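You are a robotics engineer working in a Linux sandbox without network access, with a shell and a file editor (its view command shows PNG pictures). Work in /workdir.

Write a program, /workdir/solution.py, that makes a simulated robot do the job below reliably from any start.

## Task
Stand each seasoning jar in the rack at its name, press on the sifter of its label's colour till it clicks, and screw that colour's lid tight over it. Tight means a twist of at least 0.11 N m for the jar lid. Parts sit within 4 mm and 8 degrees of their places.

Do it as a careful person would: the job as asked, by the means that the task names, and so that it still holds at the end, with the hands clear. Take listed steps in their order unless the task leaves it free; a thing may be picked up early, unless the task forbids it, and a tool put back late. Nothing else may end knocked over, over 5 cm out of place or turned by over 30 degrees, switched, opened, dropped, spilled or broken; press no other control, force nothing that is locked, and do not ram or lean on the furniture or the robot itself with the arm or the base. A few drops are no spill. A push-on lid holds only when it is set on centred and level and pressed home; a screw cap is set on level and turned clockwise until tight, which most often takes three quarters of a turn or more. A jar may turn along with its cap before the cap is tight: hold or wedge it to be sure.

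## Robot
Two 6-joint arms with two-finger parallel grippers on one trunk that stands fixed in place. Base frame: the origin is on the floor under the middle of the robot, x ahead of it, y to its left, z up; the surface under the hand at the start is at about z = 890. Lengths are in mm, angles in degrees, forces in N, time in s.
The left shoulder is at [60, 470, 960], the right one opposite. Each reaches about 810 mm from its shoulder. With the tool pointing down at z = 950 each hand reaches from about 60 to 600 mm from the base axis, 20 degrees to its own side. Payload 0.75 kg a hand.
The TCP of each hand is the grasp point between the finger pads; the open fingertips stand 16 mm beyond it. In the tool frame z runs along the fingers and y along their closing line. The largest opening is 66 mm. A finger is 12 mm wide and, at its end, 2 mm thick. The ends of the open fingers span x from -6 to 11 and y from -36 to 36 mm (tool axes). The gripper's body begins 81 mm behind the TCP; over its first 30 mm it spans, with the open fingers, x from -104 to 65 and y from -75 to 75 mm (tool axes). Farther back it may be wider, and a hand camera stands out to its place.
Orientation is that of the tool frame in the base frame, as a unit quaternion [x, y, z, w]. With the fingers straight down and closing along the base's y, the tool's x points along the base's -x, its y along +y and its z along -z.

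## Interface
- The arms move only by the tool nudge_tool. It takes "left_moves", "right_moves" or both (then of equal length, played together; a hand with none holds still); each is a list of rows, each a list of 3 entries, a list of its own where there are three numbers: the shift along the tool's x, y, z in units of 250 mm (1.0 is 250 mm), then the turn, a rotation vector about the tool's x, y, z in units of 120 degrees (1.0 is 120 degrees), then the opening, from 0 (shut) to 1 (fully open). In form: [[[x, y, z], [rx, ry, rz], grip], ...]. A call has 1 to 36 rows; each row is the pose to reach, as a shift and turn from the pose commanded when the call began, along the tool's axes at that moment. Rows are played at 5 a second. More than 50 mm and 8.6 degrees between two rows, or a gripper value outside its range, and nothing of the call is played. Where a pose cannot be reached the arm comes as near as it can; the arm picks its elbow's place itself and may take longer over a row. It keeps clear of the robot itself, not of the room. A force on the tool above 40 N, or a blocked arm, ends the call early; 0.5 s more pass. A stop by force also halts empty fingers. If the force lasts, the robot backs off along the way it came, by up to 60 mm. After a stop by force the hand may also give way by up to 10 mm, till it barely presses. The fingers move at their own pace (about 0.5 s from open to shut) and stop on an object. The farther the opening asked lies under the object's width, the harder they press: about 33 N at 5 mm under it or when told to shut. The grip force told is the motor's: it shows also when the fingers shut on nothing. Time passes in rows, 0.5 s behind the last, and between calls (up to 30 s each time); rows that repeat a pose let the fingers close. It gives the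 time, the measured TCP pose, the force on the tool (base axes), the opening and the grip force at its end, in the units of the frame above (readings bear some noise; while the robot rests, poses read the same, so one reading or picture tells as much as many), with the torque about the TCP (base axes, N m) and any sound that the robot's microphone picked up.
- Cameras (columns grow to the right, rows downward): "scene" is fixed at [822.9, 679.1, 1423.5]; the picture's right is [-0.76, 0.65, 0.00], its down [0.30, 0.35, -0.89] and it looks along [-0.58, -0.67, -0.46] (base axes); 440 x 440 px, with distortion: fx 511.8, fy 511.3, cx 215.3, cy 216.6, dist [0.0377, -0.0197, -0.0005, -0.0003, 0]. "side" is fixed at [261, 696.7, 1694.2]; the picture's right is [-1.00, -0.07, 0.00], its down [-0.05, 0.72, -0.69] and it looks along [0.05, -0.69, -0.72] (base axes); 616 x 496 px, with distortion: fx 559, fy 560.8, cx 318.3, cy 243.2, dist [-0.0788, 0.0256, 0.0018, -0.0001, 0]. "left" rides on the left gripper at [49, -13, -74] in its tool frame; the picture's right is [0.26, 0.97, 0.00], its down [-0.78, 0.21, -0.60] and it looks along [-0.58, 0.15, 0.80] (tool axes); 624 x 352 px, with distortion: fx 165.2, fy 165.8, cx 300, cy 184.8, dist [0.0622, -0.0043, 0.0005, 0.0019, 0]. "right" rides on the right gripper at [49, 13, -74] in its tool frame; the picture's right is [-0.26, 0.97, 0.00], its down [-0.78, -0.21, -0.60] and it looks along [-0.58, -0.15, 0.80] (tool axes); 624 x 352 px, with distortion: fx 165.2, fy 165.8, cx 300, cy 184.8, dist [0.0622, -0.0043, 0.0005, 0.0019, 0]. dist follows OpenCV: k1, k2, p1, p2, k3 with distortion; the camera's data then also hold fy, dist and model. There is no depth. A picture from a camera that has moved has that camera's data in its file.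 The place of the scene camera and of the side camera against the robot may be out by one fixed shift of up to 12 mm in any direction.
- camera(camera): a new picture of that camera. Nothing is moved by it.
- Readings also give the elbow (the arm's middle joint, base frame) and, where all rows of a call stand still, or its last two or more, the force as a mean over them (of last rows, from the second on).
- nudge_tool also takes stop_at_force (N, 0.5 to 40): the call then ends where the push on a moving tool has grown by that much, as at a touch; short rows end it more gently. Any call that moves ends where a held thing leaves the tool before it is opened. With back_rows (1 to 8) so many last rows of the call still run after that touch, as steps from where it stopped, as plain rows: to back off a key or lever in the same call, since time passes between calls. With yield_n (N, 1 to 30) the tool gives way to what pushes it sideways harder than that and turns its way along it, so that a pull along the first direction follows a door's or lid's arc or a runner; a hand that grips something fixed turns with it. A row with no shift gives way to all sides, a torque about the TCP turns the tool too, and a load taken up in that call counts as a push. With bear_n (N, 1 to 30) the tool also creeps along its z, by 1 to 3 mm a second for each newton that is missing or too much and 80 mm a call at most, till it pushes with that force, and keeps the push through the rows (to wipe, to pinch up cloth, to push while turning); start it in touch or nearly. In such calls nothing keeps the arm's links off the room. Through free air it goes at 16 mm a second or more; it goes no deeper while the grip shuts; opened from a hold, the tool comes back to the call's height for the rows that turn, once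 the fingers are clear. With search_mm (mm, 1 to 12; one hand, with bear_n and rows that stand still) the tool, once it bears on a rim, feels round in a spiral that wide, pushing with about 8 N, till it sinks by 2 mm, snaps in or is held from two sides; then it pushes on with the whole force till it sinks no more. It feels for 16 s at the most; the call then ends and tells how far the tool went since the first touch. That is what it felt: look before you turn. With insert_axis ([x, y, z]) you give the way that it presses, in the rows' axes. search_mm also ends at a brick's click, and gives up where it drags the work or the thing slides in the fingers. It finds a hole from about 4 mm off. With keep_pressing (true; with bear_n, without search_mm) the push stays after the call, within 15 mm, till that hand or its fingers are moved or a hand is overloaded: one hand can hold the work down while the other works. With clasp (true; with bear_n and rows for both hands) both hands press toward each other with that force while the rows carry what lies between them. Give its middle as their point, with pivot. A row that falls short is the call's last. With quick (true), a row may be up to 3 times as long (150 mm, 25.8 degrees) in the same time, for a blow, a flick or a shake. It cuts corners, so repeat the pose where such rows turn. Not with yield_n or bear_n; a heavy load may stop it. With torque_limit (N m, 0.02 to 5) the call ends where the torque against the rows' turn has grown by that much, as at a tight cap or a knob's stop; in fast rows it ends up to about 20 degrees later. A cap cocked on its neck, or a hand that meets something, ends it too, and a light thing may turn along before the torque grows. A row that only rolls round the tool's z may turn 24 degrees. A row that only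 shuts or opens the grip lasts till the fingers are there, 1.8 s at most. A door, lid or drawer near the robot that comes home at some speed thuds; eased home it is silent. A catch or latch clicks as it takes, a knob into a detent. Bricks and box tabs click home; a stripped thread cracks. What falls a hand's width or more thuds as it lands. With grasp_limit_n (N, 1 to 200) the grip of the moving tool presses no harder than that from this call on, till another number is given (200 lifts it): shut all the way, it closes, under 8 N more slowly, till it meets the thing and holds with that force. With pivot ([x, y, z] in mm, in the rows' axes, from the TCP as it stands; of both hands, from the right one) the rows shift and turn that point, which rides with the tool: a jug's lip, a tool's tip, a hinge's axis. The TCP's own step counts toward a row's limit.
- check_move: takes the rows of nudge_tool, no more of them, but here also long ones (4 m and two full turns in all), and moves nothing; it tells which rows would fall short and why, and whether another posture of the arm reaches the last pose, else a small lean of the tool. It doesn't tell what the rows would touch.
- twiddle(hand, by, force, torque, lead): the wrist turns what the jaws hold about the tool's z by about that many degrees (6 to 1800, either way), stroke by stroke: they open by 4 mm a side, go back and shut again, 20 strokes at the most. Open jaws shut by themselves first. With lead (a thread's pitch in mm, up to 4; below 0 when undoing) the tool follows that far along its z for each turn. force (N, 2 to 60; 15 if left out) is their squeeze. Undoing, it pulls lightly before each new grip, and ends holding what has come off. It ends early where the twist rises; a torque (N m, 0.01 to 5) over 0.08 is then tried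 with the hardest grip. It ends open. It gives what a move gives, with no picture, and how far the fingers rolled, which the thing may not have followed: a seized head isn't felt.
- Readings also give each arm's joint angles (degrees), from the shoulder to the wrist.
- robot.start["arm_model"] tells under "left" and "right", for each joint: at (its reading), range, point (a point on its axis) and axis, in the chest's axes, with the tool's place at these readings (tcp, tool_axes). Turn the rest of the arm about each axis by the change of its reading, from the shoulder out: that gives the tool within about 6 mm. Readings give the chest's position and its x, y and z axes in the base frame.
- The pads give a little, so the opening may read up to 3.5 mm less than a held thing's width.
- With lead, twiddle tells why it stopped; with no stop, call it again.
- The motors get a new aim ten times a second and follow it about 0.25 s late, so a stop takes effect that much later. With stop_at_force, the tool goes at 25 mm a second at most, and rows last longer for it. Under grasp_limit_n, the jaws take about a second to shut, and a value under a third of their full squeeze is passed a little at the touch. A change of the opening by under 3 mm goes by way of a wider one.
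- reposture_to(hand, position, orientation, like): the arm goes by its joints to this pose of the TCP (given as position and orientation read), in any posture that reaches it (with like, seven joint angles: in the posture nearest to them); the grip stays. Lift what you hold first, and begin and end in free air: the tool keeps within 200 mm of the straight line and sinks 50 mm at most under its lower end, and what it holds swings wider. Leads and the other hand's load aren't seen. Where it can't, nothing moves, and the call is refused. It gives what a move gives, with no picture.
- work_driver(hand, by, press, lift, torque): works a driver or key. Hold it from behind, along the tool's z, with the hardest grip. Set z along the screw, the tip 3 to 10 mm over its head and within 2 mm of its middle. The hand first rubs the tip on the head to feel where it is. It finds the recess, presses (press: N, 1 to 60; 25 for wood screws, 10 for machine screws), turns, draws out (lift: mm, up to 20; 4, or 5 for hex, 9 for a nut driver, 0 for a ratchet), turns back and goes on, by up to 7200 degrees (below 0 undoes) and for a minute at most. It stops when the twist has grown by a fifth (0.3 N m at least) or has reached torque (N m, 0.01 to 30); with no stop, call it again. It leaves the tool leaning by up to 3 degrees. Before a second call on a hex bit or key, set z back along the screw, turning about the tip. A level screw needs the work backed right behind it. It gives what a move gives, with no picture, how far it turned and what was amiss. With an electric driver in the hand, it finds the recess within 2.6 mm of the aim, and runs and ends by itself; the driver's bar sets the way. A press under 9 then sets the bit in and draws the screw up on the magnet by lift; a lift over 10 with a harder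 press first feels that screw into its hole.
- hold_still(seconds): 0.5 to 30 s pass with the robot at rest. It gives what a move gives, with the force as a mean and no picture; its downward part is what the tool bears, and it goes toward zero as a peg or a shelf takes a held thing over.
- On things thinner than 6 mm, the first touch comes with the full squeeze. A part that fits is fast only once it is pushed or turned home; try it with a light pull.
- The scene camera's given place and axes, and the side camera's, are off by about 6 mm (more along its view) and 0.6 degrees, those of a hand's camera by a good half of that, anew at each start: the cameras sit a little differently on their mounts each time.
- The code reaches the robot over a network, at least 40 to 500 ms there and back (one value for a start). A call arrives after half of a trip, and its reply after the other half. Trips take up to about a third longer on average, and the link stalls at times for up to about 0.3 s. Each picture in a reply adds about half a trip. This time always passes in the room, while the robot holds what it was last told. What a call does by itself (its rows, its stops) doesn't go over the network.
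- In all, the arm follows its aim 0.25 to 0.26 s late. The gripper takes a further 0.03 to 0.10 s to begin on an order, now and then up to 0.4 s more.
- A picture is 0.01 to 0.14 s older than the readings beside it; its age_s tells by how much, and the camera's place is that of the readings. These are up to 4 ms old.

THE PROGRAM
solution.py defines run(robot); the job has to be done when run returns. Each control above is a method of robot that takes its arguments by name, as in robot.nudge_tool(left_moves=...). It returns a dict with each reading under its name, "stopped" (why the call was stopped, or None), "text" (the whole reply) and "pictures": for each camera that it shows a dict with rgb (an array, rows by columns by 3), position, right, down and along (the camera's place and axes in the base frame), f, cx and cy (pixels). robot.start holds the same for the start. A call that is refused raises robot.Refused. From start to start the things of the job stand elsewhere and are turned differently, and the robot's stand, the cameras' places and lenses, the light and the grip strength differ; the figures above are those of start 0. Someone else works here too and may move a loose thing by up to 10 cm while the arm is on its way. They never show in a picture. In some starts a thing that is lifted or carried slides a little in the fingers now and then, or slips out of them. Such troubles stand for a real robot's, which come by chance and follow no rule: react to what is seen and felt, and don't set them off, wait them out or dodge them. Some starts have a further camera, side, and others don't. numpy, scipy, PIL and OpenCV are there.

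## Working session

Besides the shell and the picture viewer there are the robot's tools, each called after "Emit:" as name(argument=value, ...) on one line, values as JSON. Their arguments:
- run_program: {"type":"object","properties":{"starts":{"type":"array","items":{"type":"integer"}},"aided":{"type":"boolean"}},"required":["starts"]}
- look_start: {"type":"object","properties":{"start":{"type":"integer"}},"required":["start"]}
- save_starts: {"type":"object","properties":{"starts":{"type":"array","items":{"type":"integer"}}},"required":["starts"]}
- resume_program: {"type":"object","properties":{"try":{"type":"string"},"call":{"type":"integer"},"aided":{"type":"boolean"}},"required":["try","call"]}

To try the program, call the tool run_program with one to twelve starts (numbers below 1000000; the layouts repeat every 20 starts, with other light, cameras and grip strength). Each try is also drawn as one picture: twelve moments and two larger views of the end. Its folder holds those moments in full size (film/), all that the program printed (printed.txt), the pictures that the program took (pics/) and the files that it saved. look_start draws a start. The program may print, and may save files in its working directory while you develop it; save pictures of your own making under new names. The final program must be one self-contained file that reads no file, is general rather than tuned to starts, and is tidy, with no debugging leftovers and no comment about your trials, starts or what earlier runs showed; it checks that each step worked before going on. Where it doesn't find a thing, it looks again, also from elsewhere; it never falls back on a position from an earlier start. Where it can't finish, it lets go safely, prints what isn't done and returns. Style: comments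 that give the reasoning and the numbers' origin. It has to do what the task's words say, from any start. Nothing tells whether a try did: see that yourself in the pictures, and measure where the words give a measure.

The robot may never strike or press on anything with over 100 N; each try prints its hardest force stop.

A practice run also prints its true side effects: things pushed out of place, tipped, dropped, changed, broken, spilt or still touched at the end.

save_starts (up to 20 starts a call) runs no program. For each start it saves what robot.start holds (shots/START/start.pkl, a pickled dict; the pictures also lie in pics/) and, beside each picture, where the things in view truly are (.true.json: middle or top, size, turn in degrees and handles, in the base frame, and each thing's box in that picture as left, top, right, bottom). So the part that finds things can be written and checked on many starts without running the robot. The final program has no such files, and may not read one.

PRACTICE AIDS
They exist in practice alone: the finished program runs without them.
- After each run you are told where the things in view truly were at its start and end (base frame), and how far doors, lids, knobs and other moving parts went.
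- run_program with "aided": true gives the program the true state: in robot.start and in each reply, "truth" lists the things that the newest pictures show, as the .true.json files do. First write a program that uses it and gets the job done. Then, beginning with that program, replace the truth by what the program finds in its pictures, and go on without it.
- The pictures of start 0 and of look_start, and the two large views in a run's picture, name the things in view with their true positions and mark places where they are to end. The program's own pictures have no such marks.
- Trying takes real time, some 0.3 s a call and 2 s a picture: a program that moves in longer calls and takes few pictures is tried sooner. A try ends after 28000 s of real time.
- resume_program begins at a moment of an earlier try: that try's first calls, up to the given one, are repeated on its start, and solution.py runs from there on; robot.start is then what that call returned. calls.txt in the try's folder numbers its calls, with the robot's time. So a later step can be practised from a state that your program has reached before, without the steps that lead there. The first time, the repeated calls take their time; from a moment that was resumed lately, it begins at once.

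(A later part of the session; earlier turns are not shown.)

View /tmp/m_scene0.png

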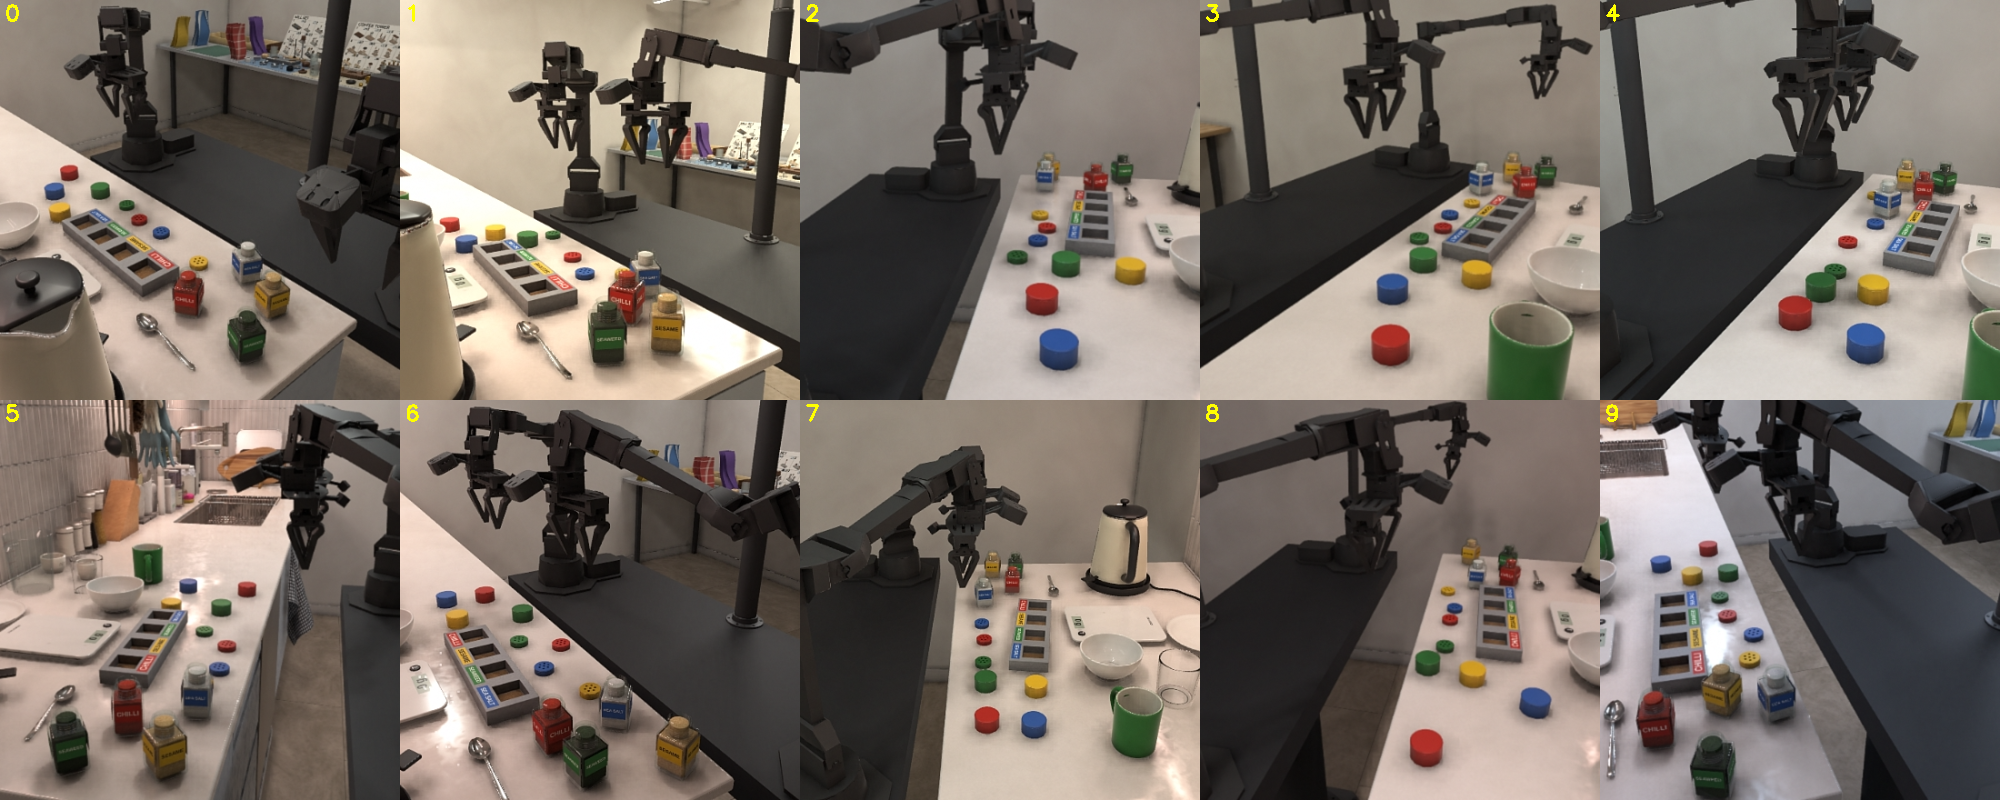

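View /tmp/m_side0.png

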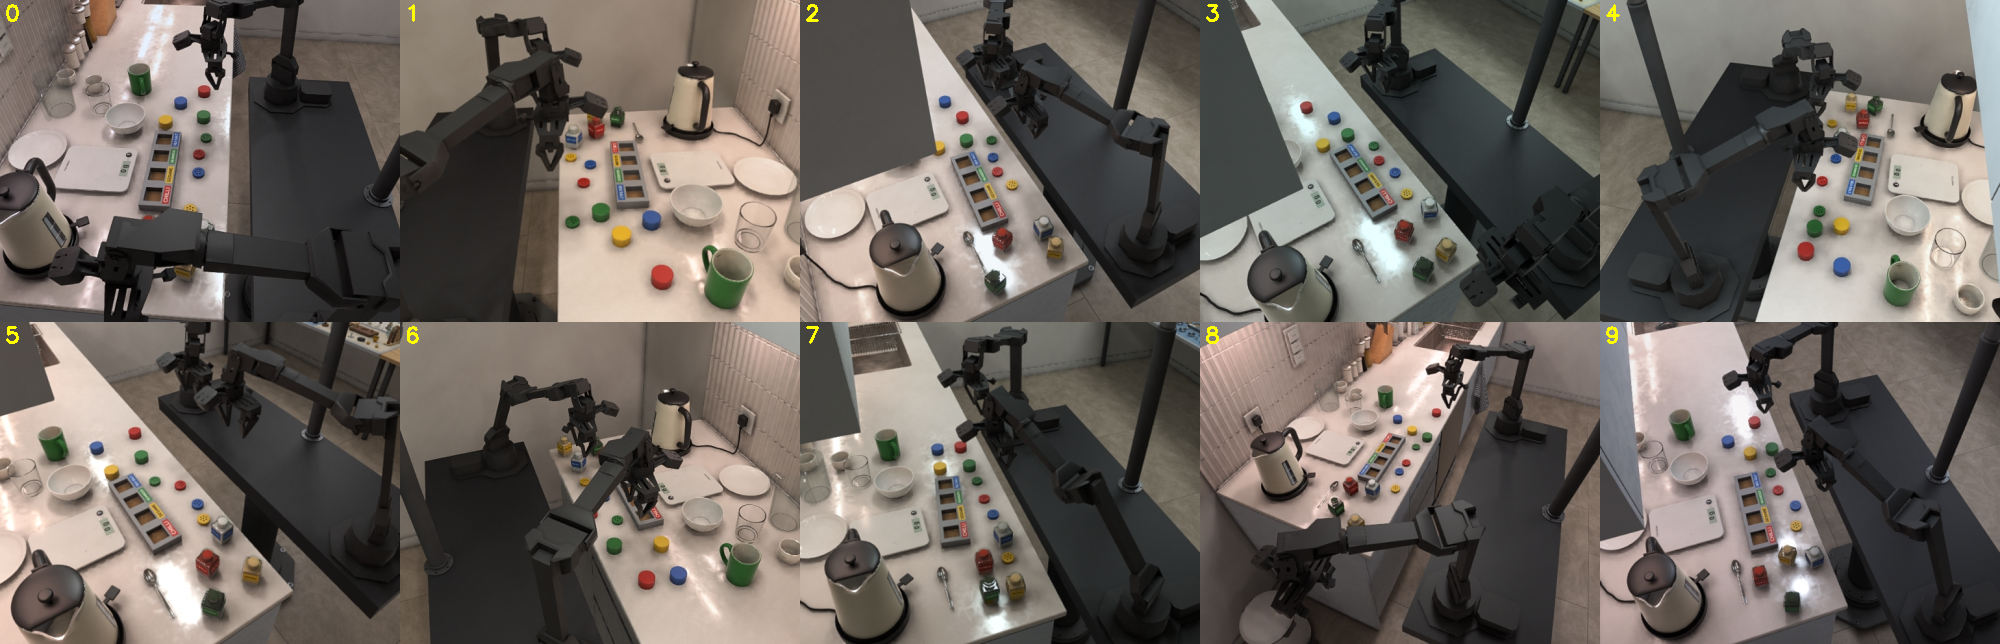

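```bash
cd /workdir; python3 - <<'E'
import cv2,numpy as np
def crop(s,cam,b,k):
    im=cv2.imread(f'/workdir/shots/{s}/pics/000_{cam}.png')
    return cv2.resize(im[b[1]:b[3],b[0]:b[2]],None,fx=k,fy=k,interpolation=cv2.INTER_CUBIC)
cv2.imwrite('/tmp/a.png',crop(6,'scene',(30,190,360,440),4))
cv2.imwrite('/tmp/b.png',np.vstack([crop(1,'left',(0,0,624,352),2),crop(2,'right',(0,0,624,352),2)]))
E
```

```text
(no output)
```

View /tmp/a.png

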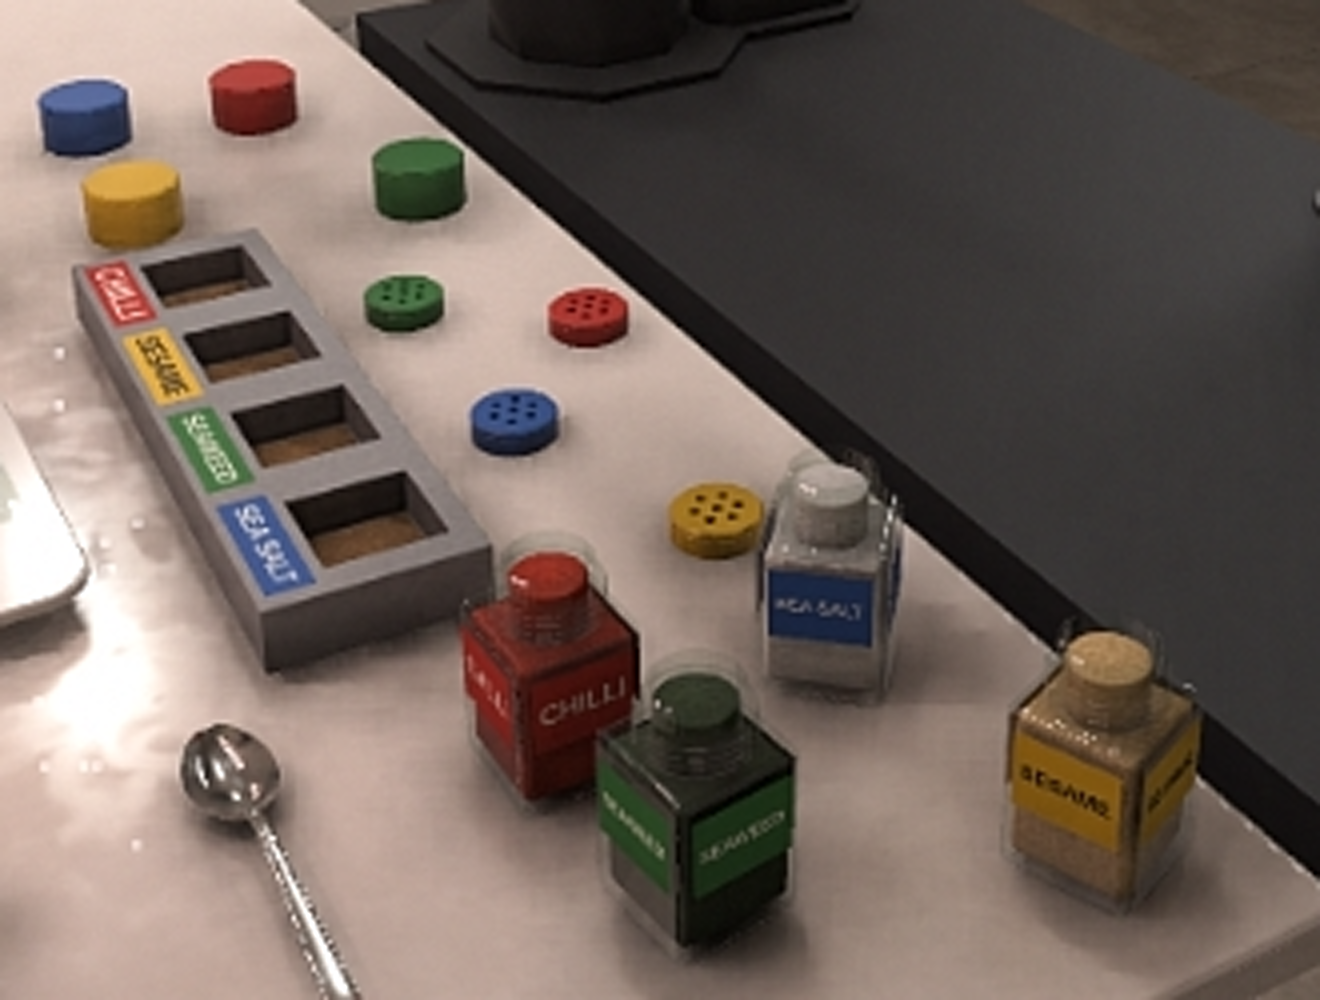

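View /tmp/b.png

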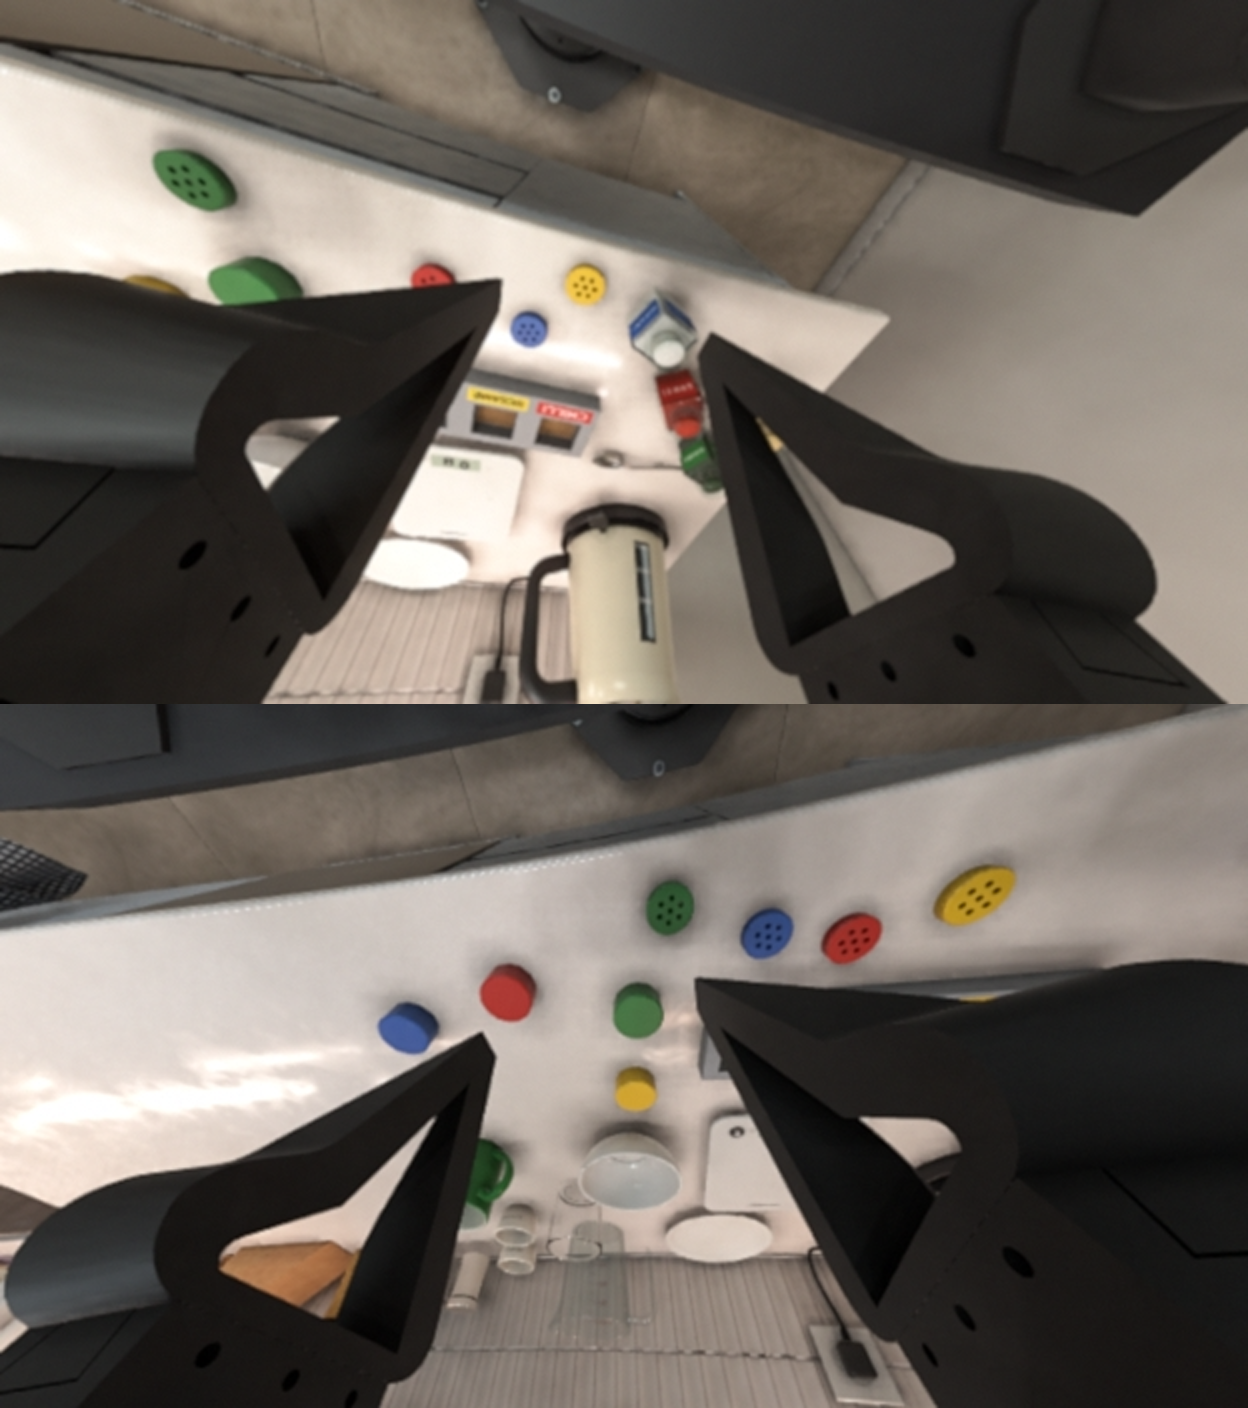

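Emit:
look_start(start=6)

```text
time: 0.0
left_position: [283.2, 57.7, 1106.0]
left_orientation: [0.003, 1.0, 0.011, -0.006]
left_ft_force: [0.5, -0.1, 1.4]
left_moment: [-0.02, -0.03, 0.02]
left_finger_gap: 65.9
left_grasp_force: 0.1
left_joint angles: [61.6, 28.3, 0.0, 40.2, 0.1, 112.9, 61.3]
left_elbow: [153.6, 299.5, 1194.6]
right_position: [335.4, -250.1, 1107.8]
right_orientation: [-0.001, 1.0, -0.006, -0.008]
right_ft_force: [0.1, -0.1, 0.0]
right_moment: [-0.03, -0.01, -0.01]
right_finger_gap: 65.9
right_grasp_force: 0.2
right_joint angles: [38.6, 0.1, 0.0, 80.7, 0.0, 100.4, 38.4]
right_elbow: [107.0, -430.1, 1259.7]
chest position: [0.1, -0.0, 959.9]
chest axes: [[1.0, 0.0, 0.0], [0.0, 1.0, 0.0], [0.0, 0.0, 1.0]]
pictures: runs/002_start6/pics/000_scene.png, runs/002_start6/pics/000_right.png, runs/002_start6/pics/000_left.png, runs/002_start6/pics/000_side.png
```

```bash
cd /workdir; cat > t1.py <<'E'
import pickle,json,glob,numpy as np
np.set_printoptions(precision=1,suppress=True,linewidth=200)
for s in range(20):
    d=pickle.load(open(f'shots/{s}/start.pkl','rb'))
    th={}
    for f in glob.glob(f'shots/{s}/pics/*.true.json'):
        for t in json.load(open(f))['things']:
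            th[(t['name'],tuple(t['centre']))]=t
    r=[t for t in th.values() if t['name']=='seasoning rack'][0]
    a=np.radians(r['yaw']); ex=np.array([np.cos(a),np.sin(a)]); ey=np.array([-ex[1],ex[0]])
    P=np.array([np.array(r['centre'][:2])+ex*u+ey*10 for u in (-105,-35,35,105)])
    m=d['arm_model']
    L=np.array(m['left']['point'][1][:2]);R=np.array(m['right']['point'][1][:2])
    pl=np.array(m['left']['point'])
    print(s,L,R,np.linalg.norm(pl[3]-pl[1]).round(1),np.linalg.norm(pl[5]-pl[3]).round(1),np.linalg.norm(pl[5]-m['left']['tcp']).round(1),'L',np.linalg.norm(P-L,axis=1),'R',np.linalg.norm(P-R,axis=1), sorted(set(k[0] for k in th if 'jar' not in k[0]))[-3:])
    p=d['pictures']['left']; print('     ',p['f'],p['fy'],p['cx'],p['cy'],p['dist'].tolist(), d['pictures']['right']['cx'])
E
python3 t1.py
```

```text
0 [ 60. 470.] [  60. -470.] 305.8 300.0 199.7 L [540.6 591.4 645.7 702.9] R [694.5 639.  586.5 538.1] ['kitchen scale tare button', 'seasoning rack', 'teaspoon']
      165.2 165.8 300.0 184.8 [0.0622, -0.0043, 0.0005, 0.0019, 0.0] 300.0
1 [ 60. 470.] [  60. -470.] 305.9 300.0 199.7 L [574.2 616.6 663.6 714.5] R [745.6 689.2 635.5 585.2] ['kitchen scale tare button', 'seasoning rack', 'teaspoon']
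      165.2 165.8 300.0 184.8 [0.0622, -0.0043, 0.0005, 0.0019, 0.0] 300.0
2 [ 60. 470.] [  60. -470.] 305.8 300.1 199.7 L [461.7 500.5 545.6 595.5] R [781.  718.4 657.2 597.9] ['kitchen scale tare button', 'seasoning rack', 'teaspoon']
      165.2 165.8 300.0 184.8 [0.0622, -0.0043, 0.0005, 0.0019, 0.0] 300.0
3 [ 60. 470.] [  60. -470.] 305.9 300.0 199.7 L [572.8 624.  678.6 735.8] R [673.8 619.5 568.6 522.1] ['kitchen scale tare button', 'seasoning rack', 'teaspoon']
      165.2 165.8 300.0 184.8 [0.0622, -0.0043, 0.0005, 0.0019, 0.0] 300.0
4 [ 60. 470.] [  60. -470.] 305.8 300.1 199.8 L [537.5 583.1 633.1 686.7] R [715.1 656.5 600.4 547.5] ['kitchen scale tare button', 'mug', 'seasoning rack']
      165.2 165.8 300.0 184.8 [0.0622, -0.0043, 0.0005, 0.0019, 0.0] 300.0
5 [ 60. 470.] [  60. -470.] 305.9 300.0 199.7 L [582.5 624.5 671.1 721.5] R [800.4 748.2 699.1 653.8] ['kitchen scale tare button', 'seasoning rack', 'teaspoon']
      165.2 165.8 300.0 184.8 [0.0622, -0.0043, 0.0005, 0.0019, 0.0] 300.0
6 [ 60. 470.] [  60. -470.] 305.9 299.9 199.7 L [676.6 620.8 568.1 519.5] R [527.3 580.7 637.2 696.3] ['kitchen scale tare button', 'mug', 'seasoning rack']
      165.2 165.8 300.0 184.8 [0.0622, -0.0043, 0.0005, 0.0019, 0.0] 300.0
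7 [ 60. 470.] [  60. -470.] 305.9 300.0 199.7 L [564.3 608.4 657.  709.2] R [678.6 618.  559.5 504.1] ['kitchen scale tare button', 'seasoning rack', 'teaspoon']
      165.2 165.8 300.0 184.8 [0.0622, -0.0043, 0.0005, 0.0019, 0.0] 300.0
8 [ 60. 470.] [  60. -470.] 305.9 300.0 199.7 L [696.9 644.4 595.5 551.2] R [598.2 647.3 700.  755.5] ['cereal bowl', 'kitchen scale tare button', 'seasoning rack']
      165.2 165.8 300.0 184.8 [0.0622, -0.0043, 0.0005, 0.0019, 0.0] 300.0
9 [ 60. 470.] [  60. -470.] 305.8 300.1 199.8 L [570.7 618.2 669.6 724.2] R [698.9 643.  590.  541. ] ['kitchen scale tare button', 'mug', 'seasoning rack']
      165.2 165.8 300.0 184.8 [0.0622, -0.0043, 0.0005, 0.0019, 0.0] 300.0
10 [ 60. 470.] [  60. -470.] 305.8 300.0 199.7 L [539.4 594.9 653.2 713.6] R [711.2 662.4 617.7 578. ] ['cereal bowl', 'kitchen scale tare button', 'seasoning rack']
      165.2 165.8 300.0 184.8 [0.0622, -0.0043, 0.0005, 0.0019, 0.0] 300.0
11 [ 60. 470.] [  60. -470.] 305.9 299.9 199.7 L [566.2 603.  645.4 692.3] R [831.2 776.2 723.7 674.4] ['kitchen scale tare button', 'seasoning rack']
      165.2 165.8 300.0 184.8 [0.0622, -0.0043, 0.0005, 0.0019, 0.0] 300.0
12 [ 60. 470.] [  60. -470.] 305.9 300.0 199.7 L [567.1 607.3 652.5 701.8] R [798.4 743.7 691.7 643.1] ['seasoning rack', 'teaspoon']
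      165.2 165.8 300.0 184.8 [0.0622, -0.0043, 0.0005, 0.0019, 0.0] 300.0
13 [ 60. 470.] [  60. -470.] 305.8 299.9 199.7 L [489.8 533.4 582.1 634.9] R [726.  663.7 603.2 544.9] ['kitchen scale tare button', 'mug', 'seasoning rack']
      165.2 165.8 300.0 184.8 [0.0622, -0.0043, 0.0005, 0.0019, 0.0] 300.0
14 [ 60. 470.] [  60. -470.] 305.8 300.0 199.7 L [519.9 562.3 609.8 661.4] R [713.5 651.4 591.1 533.2] ['kitchen scale tare button', 'seasoning rack', 'teaspoon']
      165.2 165.8 300.0 184.8 [0.0622, -0.0043, 0.0005, 0.0019, 0.0] 300.0
15 [ 60. 470.] [  60. -470.] 305.9 299.9 199.7 L [512.6 563.4 618.  675.4] R [753.8 701.6 652.7 608. ] ['kitchen scale tare button', 'seasoning rack', 'teaspoon']
      165.2 165.8 300.0 184.8 [0.0622, -0.0043, 0.0005, 0.0019, 0.0] 300.0
16 [ 60. 470.] [  60. -470.] 305.8 300.0 199.8 L [507.7 558.9 613.8 671.6] R [688.5 630.1 574.3 521.9] ['kitchen scale tare button', 'seasoning rack', 'teaspoon']
      165.2 165.8 300.0 184.8 [0.0622, -0.0043, 0.0005, 0.0019, 0.0] 300.0
17 [ 60. 470.] [  60. -470.] 305.8 300.0 199.8 L [705.5 647.4 591.8 539.6] R [508.9 558.5 612.1 668.7] ['kitchen scale tare button', 'mug', 'seasoning rack']
      165.2 165.8 300.0 184.8 [0.0622, -0.0043, 0.0005, 0.0019, 0.0] 300.0
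18 [ 60. 470.] [  60. -470.] 305.8 300.0 199.8 L [592.8 647.5 704.8 764.3] R [676.5 627.9 583.7 545. ] ['kitchen scale tare button', 'seasoning rack', 'teaspoon']
      165.2 165.8 300.0 184.8 [0.0622, -0.0043, 0.0005, 0.0019, 0.0] 300.0
19 [ 60. 470.] [  60. -470.] 305.8 300.0 199.8 L [576.  626.2 680.  736.5] R [705.5 653.2 604.4 560.2] ['kitchen scale tare button', 'seasoning rack', 'teaspoon']
      165.2 165.8 300.0 184.8 [0.0622, -0.0043, 0.0005, 0.0019, 0.0] 300.0
```

```bash
mkdir -p /workdir/dev; cd /workdir/dev; cat > lib0.py <<'E'
import numpy as np, pickle, time
from scipy.spatial.transform import Rotation as Rot
np.set_printoptions(precision=2,suppress=True,linewidth=200)
def rv(v): return Rot.from_rotvec(np.asarray(v,float)).as_matrix()
def lg(R): return Rot.from_matrix(R).as_rotvec()
def Rz(a): return rv([0,0,np.radians(a)])
def Ry(a): return rv([0,np.radians(a),0])
def Rx(a): return rv([np.radians(a),0,0])
DOWN=np.diag([-1.,1,-1])
SH={'left':np.array([60,470,960.]),'right':np.array([60,-470,960.])}
def tool(head,lean,roll=0):
    return Rz(head)@Ry(-lean)@DOWN@Rz(roll)
def heading(h,p): return np.degrees(np.arctan2(p[1]-SH[h][1],p[0]-SH[h][0]))
class B:
    def __init__(s,robot):
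        s.r=robot; s.last=robot.start; s.log=[]
        s.cmd={h:s.read(h) for h in SH}; s.grip={h:1.0 for h in SH}
    def read(s,h):
        return np.array(s.last[h+'_position'],float),Rot.from_quat(s.last[h+'_orientation']).as_matrix()
    def rec(s,tag,r,**kw):
        s.last=r if 'left_position' in r else s.last
        s.log.append(dict(tag=tag,r=r,cmd=dict(s.cmd),**kw))
    def rows(s,h,p,R,g=None,step=40,astep=7,hold=0):
        p0,R0=s.cmd[h]; d=R0.T@(p-p0); w=lg(R0.T@R)
        n=int(max(1,np.ceil(np.linalg.norm(d)/step),np.ceil(np.degrees(np.linalg.norm(w))/astep)))
        g=s.grip[h] if g is None else g
        rows=[[list(map(float,d*k/n/250)),list(map(float,np.degrees(w)*k/n/120)),float(g)] for k in range(1,n+1)]
        return rows+[rows[-1]]*hold
    def go(s,h,p,R,g=None,step=40,astep=7,hold=0,tag='go',**kw):
        p=np.array(p,float)
        rows=s.rows(h,p,R,g,step,astep,hold)
        r=s.r.nudge_tool(**{h+'_moves':rows},**kw)
        s.cmd[h]=(p,R); s.grip[h]=rows[-1][2]
        s.rec(tag,r,hand=h)
        pr,Rr=s.read(h)
        print(tag,h,'t',r['time'],'err',pr-p,np.degrees(lg(Rr@R.T)),'F',r[h+'_ft_force'],'M',r[h+'_moment'],'gap',r[h+'_finger_gap'],r['stopped'],list(r.get('pictures',{})))
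        return r
    def cam(s,c,tag='cam'):
        r=s.r.camera(camera=c); s.rec(tag,r,cam=c); return r
    def save(s,name='log.pkl'):
        pickle.dump(dict(start=s.r.start,log=s.log),open(name,'wb'))
E
cat > e1.py <<'E'
def run(robot):
    b=B(robot)
    print(robot.start.keys())
    try:
        h='right'
        p=np.array([380,-150,1060.])
        t0=time.time()
        r=b.go(h,p,tool(heading(h,p),0))
        print(r['text'], time.time()-t0)
        r=b.cam('right'); print(r['text'],r.keys())
        r=robot.hold_still(seconds=1); print(r['text'])
        p0,R=b.cmd[h]
        for ax in range(3):
            for d in [1,2,3,4,6,8,7,6,5,4,2,0,-2,0]:
                e=np.zeros(3); e[ax]=d
                b.go(h,p0+e,R,tag=f'step{ax} {d}')
        print(robot.check_move(right_moves=[[[0,0,0.2],[0,0,0],1.0],[[-2,0,0.2],[0,0,0],1.0]])['text'])
    finally:
        b.save()
E
cat lib0.py e1.py > ../solution.py
```

```text
(no output)
```

Emit:
run_program(starts=[0], aided=true)

```text
start 0: the program ran to its end; ended at 36 s after 46 calls; force stops 0; side effects: none; picture: runs/003_start0/film.png
truly, at the start (base frame, mm): seasoning rack middle [447.0, -4.0, 904.0], turned -89.0 degrees; chilli jar middle [443.0, 215.0, 929.0], turned 124.0 degrees; sesame jar middle [342.0, 308.0, 929.0], turned 76.0 degrees; seaweed jar middle [440.0, 344.0, 929.0], turned 161.0 degrees; sea salt jar middle [308.0, 219.0, 929.0], turned 67.0 degrees; jar sifter middle [344.0, -75.0, 896.0], turned -99.0 degrees; jar lid middle [351.0, -388.0, 904.0], turned 124.0 degrees; jar sifter middle [350.0, 134.0, 896.0], turned 35.0 degrees; jar lid middle [466.0, -209.0, 904.0], turned -31.0 degrees; jar sifter middle [327.0, -150.0, 896.0], turned 1.0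 degrees; jar lid middle [342.0, -243.0, 904.0], turned 75.0 degrees; jar sifter middle [339.0, 0.0, 896.0], turned 7.0 degrees; jar lid middle [428.0, -314.0, 904.0], turned 103.0 degrees; teaspoon middle [520.0, 250.0, 897.0], turned -90.0 degrees; cereal bowl middle [590.0, -180.0, 921.0], turned -90.0 degrees; kitchen scale tare button middle [554.0, -45.0, 909.0], slid to -0.0 (shut 0.0, open 2.0)
truly, at the end (base frame, mm): seasoning rack middle [447.0, -4.0, 904.0], turned -89.0 degrees; chilli jar middle [443.0, 215.0, 929.0], turned 124.0 degrees; sesame jar middle [342.0, 308.0, 929.0], turned 76.0 degrees; seaweed jar middle [440.0, 344.0, 929.0], turned 161.0 degrees; sea salt jar middle [308.0, 219.0, 929.0], turned 67.0 degrees; jar sifter middle [344.0, -75.0, 896.0], turned -99.0 degrees; jar lid middle [351.0, -388.0, 904.0], turned 124.0 degrees; jar sifter middle [350.0, 134.0, 896.0], turned 35.0 degrees; jar lid middle [466.0, -209.0, 904.0], turned -31.0 degrees; jar sifter middle [327.0, -150.0, 896.0], turned 1.0 degrees; jar lid middle [342.0, -243.0, 904.0], turned 75.0 degrees; jar sifter middle [339.0, 0.0, 896.0], turned 7.0 degrees; jar lid middle [428.0, -314.0, 904.0], turned 103.0 degrees; kitchen scale tare button middle [554.0, -45.0, 909.0], slid to -0.0 (shut 0.0, open 2.0); cereal bowl middle [590.0, -180.0, 921.0], turned -90.0 degrees; teaspoon middle [520.0, 250.0, 897.0], turned -90.0 degrees
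truly, parts that move: kitchen scale tare button slides from 0 (shut) to 2 (open) mm: -0 at the start, -0 to -0 on the way, -0 at the end
0.7, -0.3, 0.0] M [-0.1, 0.03, 0.01] gap 66.2 None []
step1 4 right t 21.9 err [0.5 1.5 0.5] [-0.11 -0.04 -0.23] F [2.3, 3.3, 2.8] M [-0.1, 0.09, -0.04] gap 66.2 None []
step1 2 right t 22.7 err [ 0.3  3.5 -1.8] [-0.3   0.12 -0.23] F [5.7, 6.9, 3.7] M [-0.06, 0.01, -0.09] gap 66.2 None []
step1 0 right t 23.6 err [ 0.7  3.6 -3.7] [-0.49  0.29 -0.33] F [8.9, 9.4, 4.6] M [-0.07, 0.05, -0.11] gap 66.2 None []
step1 -2 right t 24.4 err [ 0.9  3.9 -4.6] [-0.54  0.4  -0.33] F [9.6, 9.8, 5.6] M [-0.12, 0.03, -0.1] gap 66.2 None []
step1 0 right t 25.2 err [ 0.7  1.5 -4.4] [-0.54  0.4  -0.33] F [4.1, 4.1, 0.7] M [0.04, -0.09, -0.06] gap 66.2 None []
step2 1 right t 25.9 err [ 0.6  1.5 -5.3] [-0.54  0.4  -0.33] F [4.4, 4.4, 1.3] M [0.03, -0.05, -0.05] gap 66.2 None []
step2 2 right t 26.7 err [-0.2  1.  -6.4] [-0.77  0.67 -0.33] F [-3.6, -3.2, -4.8] M [0.06, -0.06, -0.04] gap 66.2 None []
step2 3 right t 27.5 err [-0.1  0.8 -6.3] [-0.88  0.63 -0.33] F [-3.8, -4.9, -5.3] M [0.05, -0.07, -0.01] gap 66.2 None []
step2 4 right t 28.3 err [-0.2  0.6 -6.4] [-0.88  0.63 -0.33] F [-4.1, -3.4, -5.9] M [0.03, -0.12, -0.07] gap 66.2 None []
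step2 6 right t 29.1 err [-0.4  0.4 -6.3] [-0.88  0.63 -0.33] F [-3.3, -4.3, -6.0] M [0.04, -0.08, -0.09] gap 66.2 None []
step2 8 right t 29.9 err [-0.2  0.3 -6.9] [-0.73  0.57 -0.33] F [-3.7, -3.6, -5.7] M [0.06, -0.12, -0.01] gap 66.2 None []
step2 7 right t 30.6 err [-0.3  0.3 -5.3] [-0.73  0.57 -0.33] F [-1.0, -0.8, -1.7] M [-0.06, 0.02, -0.04] gap 66.2 None []
step2 6 right t 31.4 err [ 0.1  0.7 -4.2] [-0.58  0.5  -0.33] F [-0.2, 1.2, -1.1] M [-0.09, 0.05, -0.03] gap 66.2 None []
step2 5 right t 32.1 err [ 0.6  1.1 -3.2] [-0.54  0.4  -0.33] F [4.9, 4.8, 2.8] M [-0.05, 0.04, -0.01] gap 66.2 None []
step2 4 right t 32.9 err [ 0.8  1.4 -2.2] [-0.39  0.34 -0.33] F [3.4, 3.4, 1.7] M [-0.09, 0.08, -0.07] gap 66.2 None []
step2 2 right t 33.7 err [ 1.2  1.9 -1.8] [-0.34  0.23 -0.33] F [6.5, 6.8, 4.3] M [-0.07, 0.03, -0.08] gap 66.2 None []
step2 0 right t 34.4 err [ 1.5  2.1 -1.7] [-0.3   0.12 -0.33] F [6.6, 7.1, 5.0] M [-0.06, 0.07, -0.06] gap 66.2 None []
step2 -2 right t 35.2 err [ 1.4  1.9 -2.2] [-0.34  0.23 -0.33] F [6.4, 8.6, 4.3] M [-0.06, 0.06, -0.07] gap 66.2 None []
step2 0 right t 36.0 err [ 1.3  1.7 -4.2] [-0.49  0.29 -0.33] F [5.0, 5.5, 1.8] M [0.0, -0.09, -0.05] gap 66.2 None []
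right hand would fall short: row 2 (row 2: the arm is stretched; short by 402.0 mm and 0.0 degrees; no clear posture reaches the last pose from here)
```

```bash
cd /workdir; ls -R runs/003_start0 | head -40; cat runs/003_start0/printed.txt | cut -c1-200 | head -130; head runs/003_start0/calls.txt
```

```text
runs/003_start0:
calls.txt
film
film.png
log.pkl
pics
printed.txt
solution.py

runs/003_start0/film:
00_0s.png
01_5s.png
02_5s.png
03_10s.png
04_16s.png
05_16s.png
06_21s.png
07_21s.png
08_27s.png
09_32s.png
10_32s.png
11_36s.png

runs/003_start0/pics:
000_left.json
000_left.png
000_right.json
000_right.png
000_scene.json
000_scene.png
000_side.json
000_side.png
002_right.json
002_right.png
dict_keys(['stopped', 'text', 'time', 'left_position', 'left_orientation', 'left_ft_force', 'left_moment', 'left_finger_gap', 'left_grasp_force', 'left_joint angles', 'left_elbow', 'right_position', '
go right t 2.0 err [-2.7 -0.4 -0.3] [-0.39  0.34 -0.44] F [-8.4, -7.5, -5.1] M [-0.1, 0.05, -0.1] gap 66.2 None []
time: 2.0
left_position: [396.2, 469.6, 1100.1]
left_orientation: [0.001, 1.0, -0.002, -0.01]
left_ft_force: [0.9, -0.1, -0.2]
left_moment: [0.04, 0.0, 0.06]
left_finger_gap: 65.6
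left_grasp_force: 0.0
left_joint angles: [0.0, -3.3, 0.0, 86.2, 0.2, 98.2, -0.2]
left_elbow: [100.5, 471.1, 1264.3]
right_position: [377.3, -150.4, 1059.7]
right_orientation: [-0.379, 0.925, -0.002, -0.004]
right_ft_force: [-8.4, -7.5, -5.1]
right_moment: [-0.1, 0.05, -0.1]
right_finger_gap: 66.2
right_grasp_force: 0.1
right_joint angles: [45.3, 19.0, 0.0, 64.2, -0.1, 97.3, 0.6]
right_elbow: [169.3, -357.9, 1226.4]
right joints allow a turn about the tool's z of: [170.0, -170.0]
chest position: [0.1, 0.0, 960.0]
chest axes: [[1.0, 0.0, 0.0], [0.0, 1.0, 0.0], [0.0, 0.0, 1.0]] 1.8258733749389648
taken dict_keys(['stopped', 'text', 'taken', 'truth', 'pictures'])
time: 3.6
left_position: [396.2, 469.6, 1100.1]
left_orientation: [0.001, 1.0, -0.002, -0.01]
left_ft_force: [0.8, 0.3, 0.7]
left_mean force: [0.68, -0.43, 0.69]
left_moment: [0.04, -0.04, 0.03]
left_finger_gap: 65.6
left_grasp_force: 0.1
left_joint angles: [0.0, -3.3, 0.0, 86.2, 0.2, 98.2, -0.2]
left_elbow: [100.5, 471.1, 1264.3]
right_position: [377.6, -150.2, 1059.7]
right_orientation: [-0.379, 0.925, -0.002, -0.003]
right_ft_force: [-8.4, -7.7, -4.3]
right_mean force: [-8.37, -7.72, -4.87]
right_moment: [-0.13, 0.05, -0.09]
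right_finger_gap: 66.2
right_grasp_force: 0.0
right_joint angles: [45.2, 19.1, 0.0, 64.1, -0.1, 97.3, 0.5]
right_elbow: [169.3, -357.9, 1226.4]
chest position: [0.1, 0.0, 960.0]
chest axes: [[1.0, 0.0, 0.0], [0.0, 1.0, 0.0], [0.0, 0.0, 1.0]]
step0 1 right t 4.4 err [-3.2 -0.1 -0.3] [-0.34  0.23 -0.33] F [-8.0, -8.4, -4.9] M [-0.05, 0.01, -0.1] gap 66.2 None []
step0 2 right t 5.1 err [-2.9  1.  -0.3] [-0.3   0.12 -0.33] F [-9.0, -7.1, -5.0] M [0.03, -0.08, -0.06] gap 66.2 None []
step0 3 right t 5.9 err [-2.8  0.6 -0.2] [-0.3   0.12 -0.33] F [-9.3, -8.2, -5.1] M [0.05, -0.12, -0.12] gap 66.2 None []
step0 4 right t 6.7 err [-2.6  0.4  0.2] [-0.3   0.12 -0.33] F [-9.0, -7.1, -5.1] M [0.07, -0.08, -0.1] gap 66.2 None []
step0 6 right t 7.4 err [-3.2 -0.2 -0.4] [-0.3   0.12 -0.33] F [-9.2, -7.7, -4.2] M [-0.06, 0.02, -0.06] gap 66.2 None []
step0 8 right t 8.2 err [-2.8  0.1 -0.1] [-0.3   0.12 -0.33] F [-9.2, -8.5, -5.8] M [0.05, -0.08, -0.1] gap 66.2 None []
step0 7 right t 9.0 err [-1.5  0.3  0. ] [-0.3   0.12 -0.33] F [-9.4, -8.8, -6.1] M [0.01, -0.1, -0.12] gap 66.2 None []
step0 6 right t 9.7 err [-0.4  0.3  0. ] [-0.3   0.12 -0.33] F [-6.9, -6.8, -4.5] M [0.0, -0.08, -0.05] gap 66.2 None []
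step0 5 right t 10.5 err [0.6 0.3 0. ] [-0.3   0.12 -0.33] F [-2.5, -2.0, -0.5] M [-0.11, 0.03, -0.08] gap 66.2 None []
step0 4 right t 11.3 err [1.9 0.5 0. ] [-0.15  0.06 -0.33] F [3.7, 4.1, 3.9] M [-0.05, 0.03, -0.02] gap 66.2 None []
step0 2 right t 12.0 err [ 3.5  0.3 -2.7] [-0.49  0.29 -0.33] F [7.8, 7.1, 4.7] M [-0.07, 0.02, 0.05] gap 66.2 None []
step0 0 right t 12.8 err [ 4.   0.5 -4.8] [-0.54  0.4  -0.23] F [10.6, 8.7, 3.8] M [-0.06, 0.0, 0.05] gap 66.2 None []
step0 -2 right t 13.6 err [ 3.3  1.2 -4.8] [-0.54  0.4  -0.23] F [9.9, 9.9, 5.1] M [-0.1, 0.05, 0.08] gap 66.2 None []
step0 0 right t 14.3 err [ 1.2  1.3 -4.8] [-0.54  0.4  -0.23] F [4.8, 4.7, 1.0] M [0.0, -0.07, 0.0] gap 66.2 None []
step1 1 right t 15.1 err [ 1.2  0.3 -4.7] [-0.54  0.4  -0.23] F [2.7, 2.1, -0.6] M [-0.01, -0.03, 0.09] gap 66.2 None []
step1 2 right t 15.9 err [ 0.5 -0.8 -4.4] [-0.73  0.57 -0.33] F [-4.7, -4.6, -5.2] M [0.04, -0.07, 0.1] gap 66.2 None []
step1 3 right t 16.6 err [-0.2 -1.1 -4.5] [-0.73  0.57 -0.33] F [-2.7, -3.8, -4.6] M [-0.08, 0.03, 0.06] gap 66.2 None []
step1 4 right t 17.4 err [ 0.3 -1.9 -3. ] [-0.49  0.29 -0.33] F [-6.5, -7.1, -6.2] M [0.07, -0.05, 0.08] gap 66.2 None []
step1 6 right t 18.1 err [ 0.  -2.7 -0.8] [-0.34  0.23 -0.33] F [-7.9, -8.6, -5.9] M [0.03, -0.1, 0.08] gap 66.2 None []
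step1 8 right t 18.9 err [-0.1 -3.   0.6] [-0.3   0.12 -0.23] F [-7.7, -8.9, -7.4] M [0.02, -0.08, 0.11] gap 66.2 None []
step1 7 right t 19.7 err [-0.1 -1.9  0.7] [-0.3   0.12 -0.23] F [-6.0, -6.9, -2.9] M [0.02, -0.03, 0.05] gap 66.2 None []
step1 6 right t 20.4 err [ 0.1 -0.7  0.8] [-0.26  0.02 -0.23] F [-3.7, -3.7, -1.8] M [-0.09, 0.1, 0.02] gap 66.2 None []
step1 5 right t 21.2 err [0.3 0.5 0.7] [-0.11 -0.04 -0.23] F [-0.7, -0.3, 0.0] M [-0.1, 0.03, 0.01] gap 66.2 None []
step1 4 right t 21.9 err [0.5 1.5 0.5] [-0.11 -0.04 -0.23] F [2.3, 3.3, 2.8] M [-0.1, 0.09, -0.04] gap 66.2 None []
step1 2 right t 22.7 err [ 0.3  3.5 -1.8] [-0.3   0.12 -0.23] F [5.7, 6.9, 3.7] M [-0.06, 0.01, -0.09] gap 66.2 None []
step1 0 right t 23.6 err [ 0.7  3.6 -3.7] [-0.49  0.29 -0.33] F [8.9, 9.4, 4.6] M [-0.07, 0.05, -0.11] gap 66.2 None []
step1 -2 right t 24.4 err [ 0.9  3.9 -4.6] [-0.54  0.4  -0.33] F [9.6, 9.8, 5.6] M [-0.12, 0.03, -0.1] gap 66.2 None []
step1 0 right t 25.2 err [ 0.7  1.5 -4.4] [-0.54  0.4  -0.33] F [4.1, 4.1, 0.7] M [0.04, -0.09, -0.06] gap 66.2 None []
step2 1 right t 25.9 err [ 0.6  1.5 -5.3] [-0.54  0.4  -0.33] F [4.4, 4.4, 1.3] M [0.03, -0.05, -0.05] gap 66.2 None []
step2 2 right t 26.7 err [-0.2  1.  -6.4] [-0.77  0.67 -0.33] F [-3.6, -3.2, -4.8] M [0.06, -0.06, -0.04] gap 66.2 None []
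step2 3 right t 27.5 err [-0.1  0.8 -6.3] [-0.88  0.63 -0.33] F [-3.8, -4.9, -5.3] M [0.05, -0.07, -0.01] gap 66.2 None []
step2 4 right t 28.3 err [-0.2  0.6 -6.4] [-0.88  0.63 -0.33] F [-4.1, -3.4, -5.9] M [0.03, -0.12, -0.07] gap 66.2 None []
step2 6 right t 29.1 err [-0.4  0.4 -6.3] [-0.88  0.63 -0.33] F [-3.3, -4.3, -6.0] M [0.04, -0.08, -0.09] gap 66.2 None []
step2 8 right t 29.9 err [-0.2  0.3 -6.9] [-0.73  0.57 -0.33] F [-3.7, -3.6, -5.7] M [0.06, -0.12, -0.01] gap 66.2 None []
step2 7 right t 30.6 err [-0.3  0.3 -5.3] [-0.73  0.57 -0.33] F [-1.0, -0.8, -1.7] M [-0.06, 0.02, -0.04] gap 66.2 None []
step2 6 right t 31.4 err [ 0.1  0.7 -4.2] [-0.58  0.5  -0.33] F [-0.2, 1.2, -1.1] M [-0.09, 0.05, -0.03] gap 66.2 None []
step2 5 right t 32.1 err [ 0.6  1.1 -3.2] [-0.54  0.4  -0.33] F [4.9, 4.8, 2.8] M [-0.05, 0.04, -0.01] gap 66.2 None []
step2 4 right t 32.9 err [ 0.8  1.4 -2.2] [-0.39  0.34 -0.33] F [3.4, 3.4, 1.7] M [-0.09, 0.08, -0.07] gap 66.2 None []
step2 2 right t 33.7 err [ 1.2  1.9 -1.8] [-0.34  0.23 -0.33] F [6.5, 6.8, 4.3] M [-0.07, 0.03, -0.08] gap 66.2 None []
step2 0 right t 34.4 err [ 1.5  2.1 -1.7] [-0.3   0.12 -0.33] F [6.6, 7.1, 5.0] M [-0.06, 0.07, -0.06] gap 66.2 None []
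step2 -2 right t 35.2 err [ 1.4  1.9 -2.2] [-0.34  0.23 -0.33] F [6.4, 8.6, 4.3] M [-0.06, 0.06, -0.07] gap 66.2 None []
step2 0 right t 36.0 err [ 1.3  1.7 -4.2] [-0.49  0.29 -0.33] F [5.0, 5.5, 1.8] M [0.0, -0.09, -0.05] gap 66.2 None []
right hand would fall short: row 2 (row 2: the arm is stretched; short by 402.0 mm and 0.0 degrees; no clear posture reaches the last pose from here)
1 2.0 s nudge_tool
2 2.0 s camera
3 3.6 s hold_still
4 4.4 s nudge_tool
5 5.1 s nudge_tool
6 5.9 s nudge_tool
7 6.7 s nudge_tool
8 7.4 s nudge_tool
9 8.2 s nudge_tool
10 9.0 s nudge_tool
```

```bash
cd /workdir/dev; cat > e2.py <<'E'
def run(robot):
    b=B(robot)
    try:
        T={}
        for t in robot.start['truth']['things'] if isinstance(robot.start['truth'],dict) else robot.start['truth']:
            T.setdefault(t['name'],[]).append(t)
        rack=T['seasoning rack'][0]; c=np.array(rack['centre'])
        def shot(h,p,lean,roll=0,dh=0,ext=False):
            p=np.array(p,float)
            R=tool(heading(h,p)+dh,lean,roll)
            b.go(h,p,R,hold=2); b.cam(h)
            if ext: b.cam('scene'); b.cam('side')
        h='right'
        shot(h,[330,-250,1060],0)
        shot(h,[380,-150,1040],0)
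        shot(h,[380,-150,1040],0,40)
        shot(h,[380,-150,1040],0,-40)
        shot(h,[380,-150,1040],20)
        shot(h,[380,-150,1040],-15)
        shot(h,[400,-100,1000],0)
        shot(h,[458,-109,980],0,0,0,True)
        shot(h,[458,-109,950],0)
        shot(h,[458,-109,950],0,-45)
        shot(h,[458,-109,950],0,45)
        shot(h,[458,-109,980],20)
        shot(h,[458,-39,980],20)
        shot(h,[458,31,980],30,0,0,True)
        shot(h,[458,31,980],40)
        shot(h,[340,-75,960],0)
        shot(h,[344,-75,930],0)
        shot(h,[342,-243,950],0)
        shot(h,[342,-243,1000],0)
        shot(h,[300,-380,1060],0)
        h='left'
        shot(h,[380,330,1060],0)
        shot(h,[380,270,1030],0)
        shot(h,[380,270,1030],0,60)
        shot(h,[380,270,1030],0,-60)
        shot(h,[380,270,1030],20)
        shot(h,[443,215,1010],0,0,0,True)
        shot(h,[440,344,1010],0)
        shot(h,[342,308,1010],0)
        shot(h,[308,219,1010],0)
        shot(h,[380,120,1030],0)
        shot(h,[458,101,1010],0)
        shot(h,[458,101,980],10)
        shot(h,[458,31,980],20)
        shot(h,[458,-39,980],30)
        shot(h,[458,-39,980],30,0,-30,True)
        shot(h,[458,-39,980],30,0,30)
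    finally:
        b.save()
E
cat lib0.py e2.py > ../solution.py
```

```text
(no output)
```

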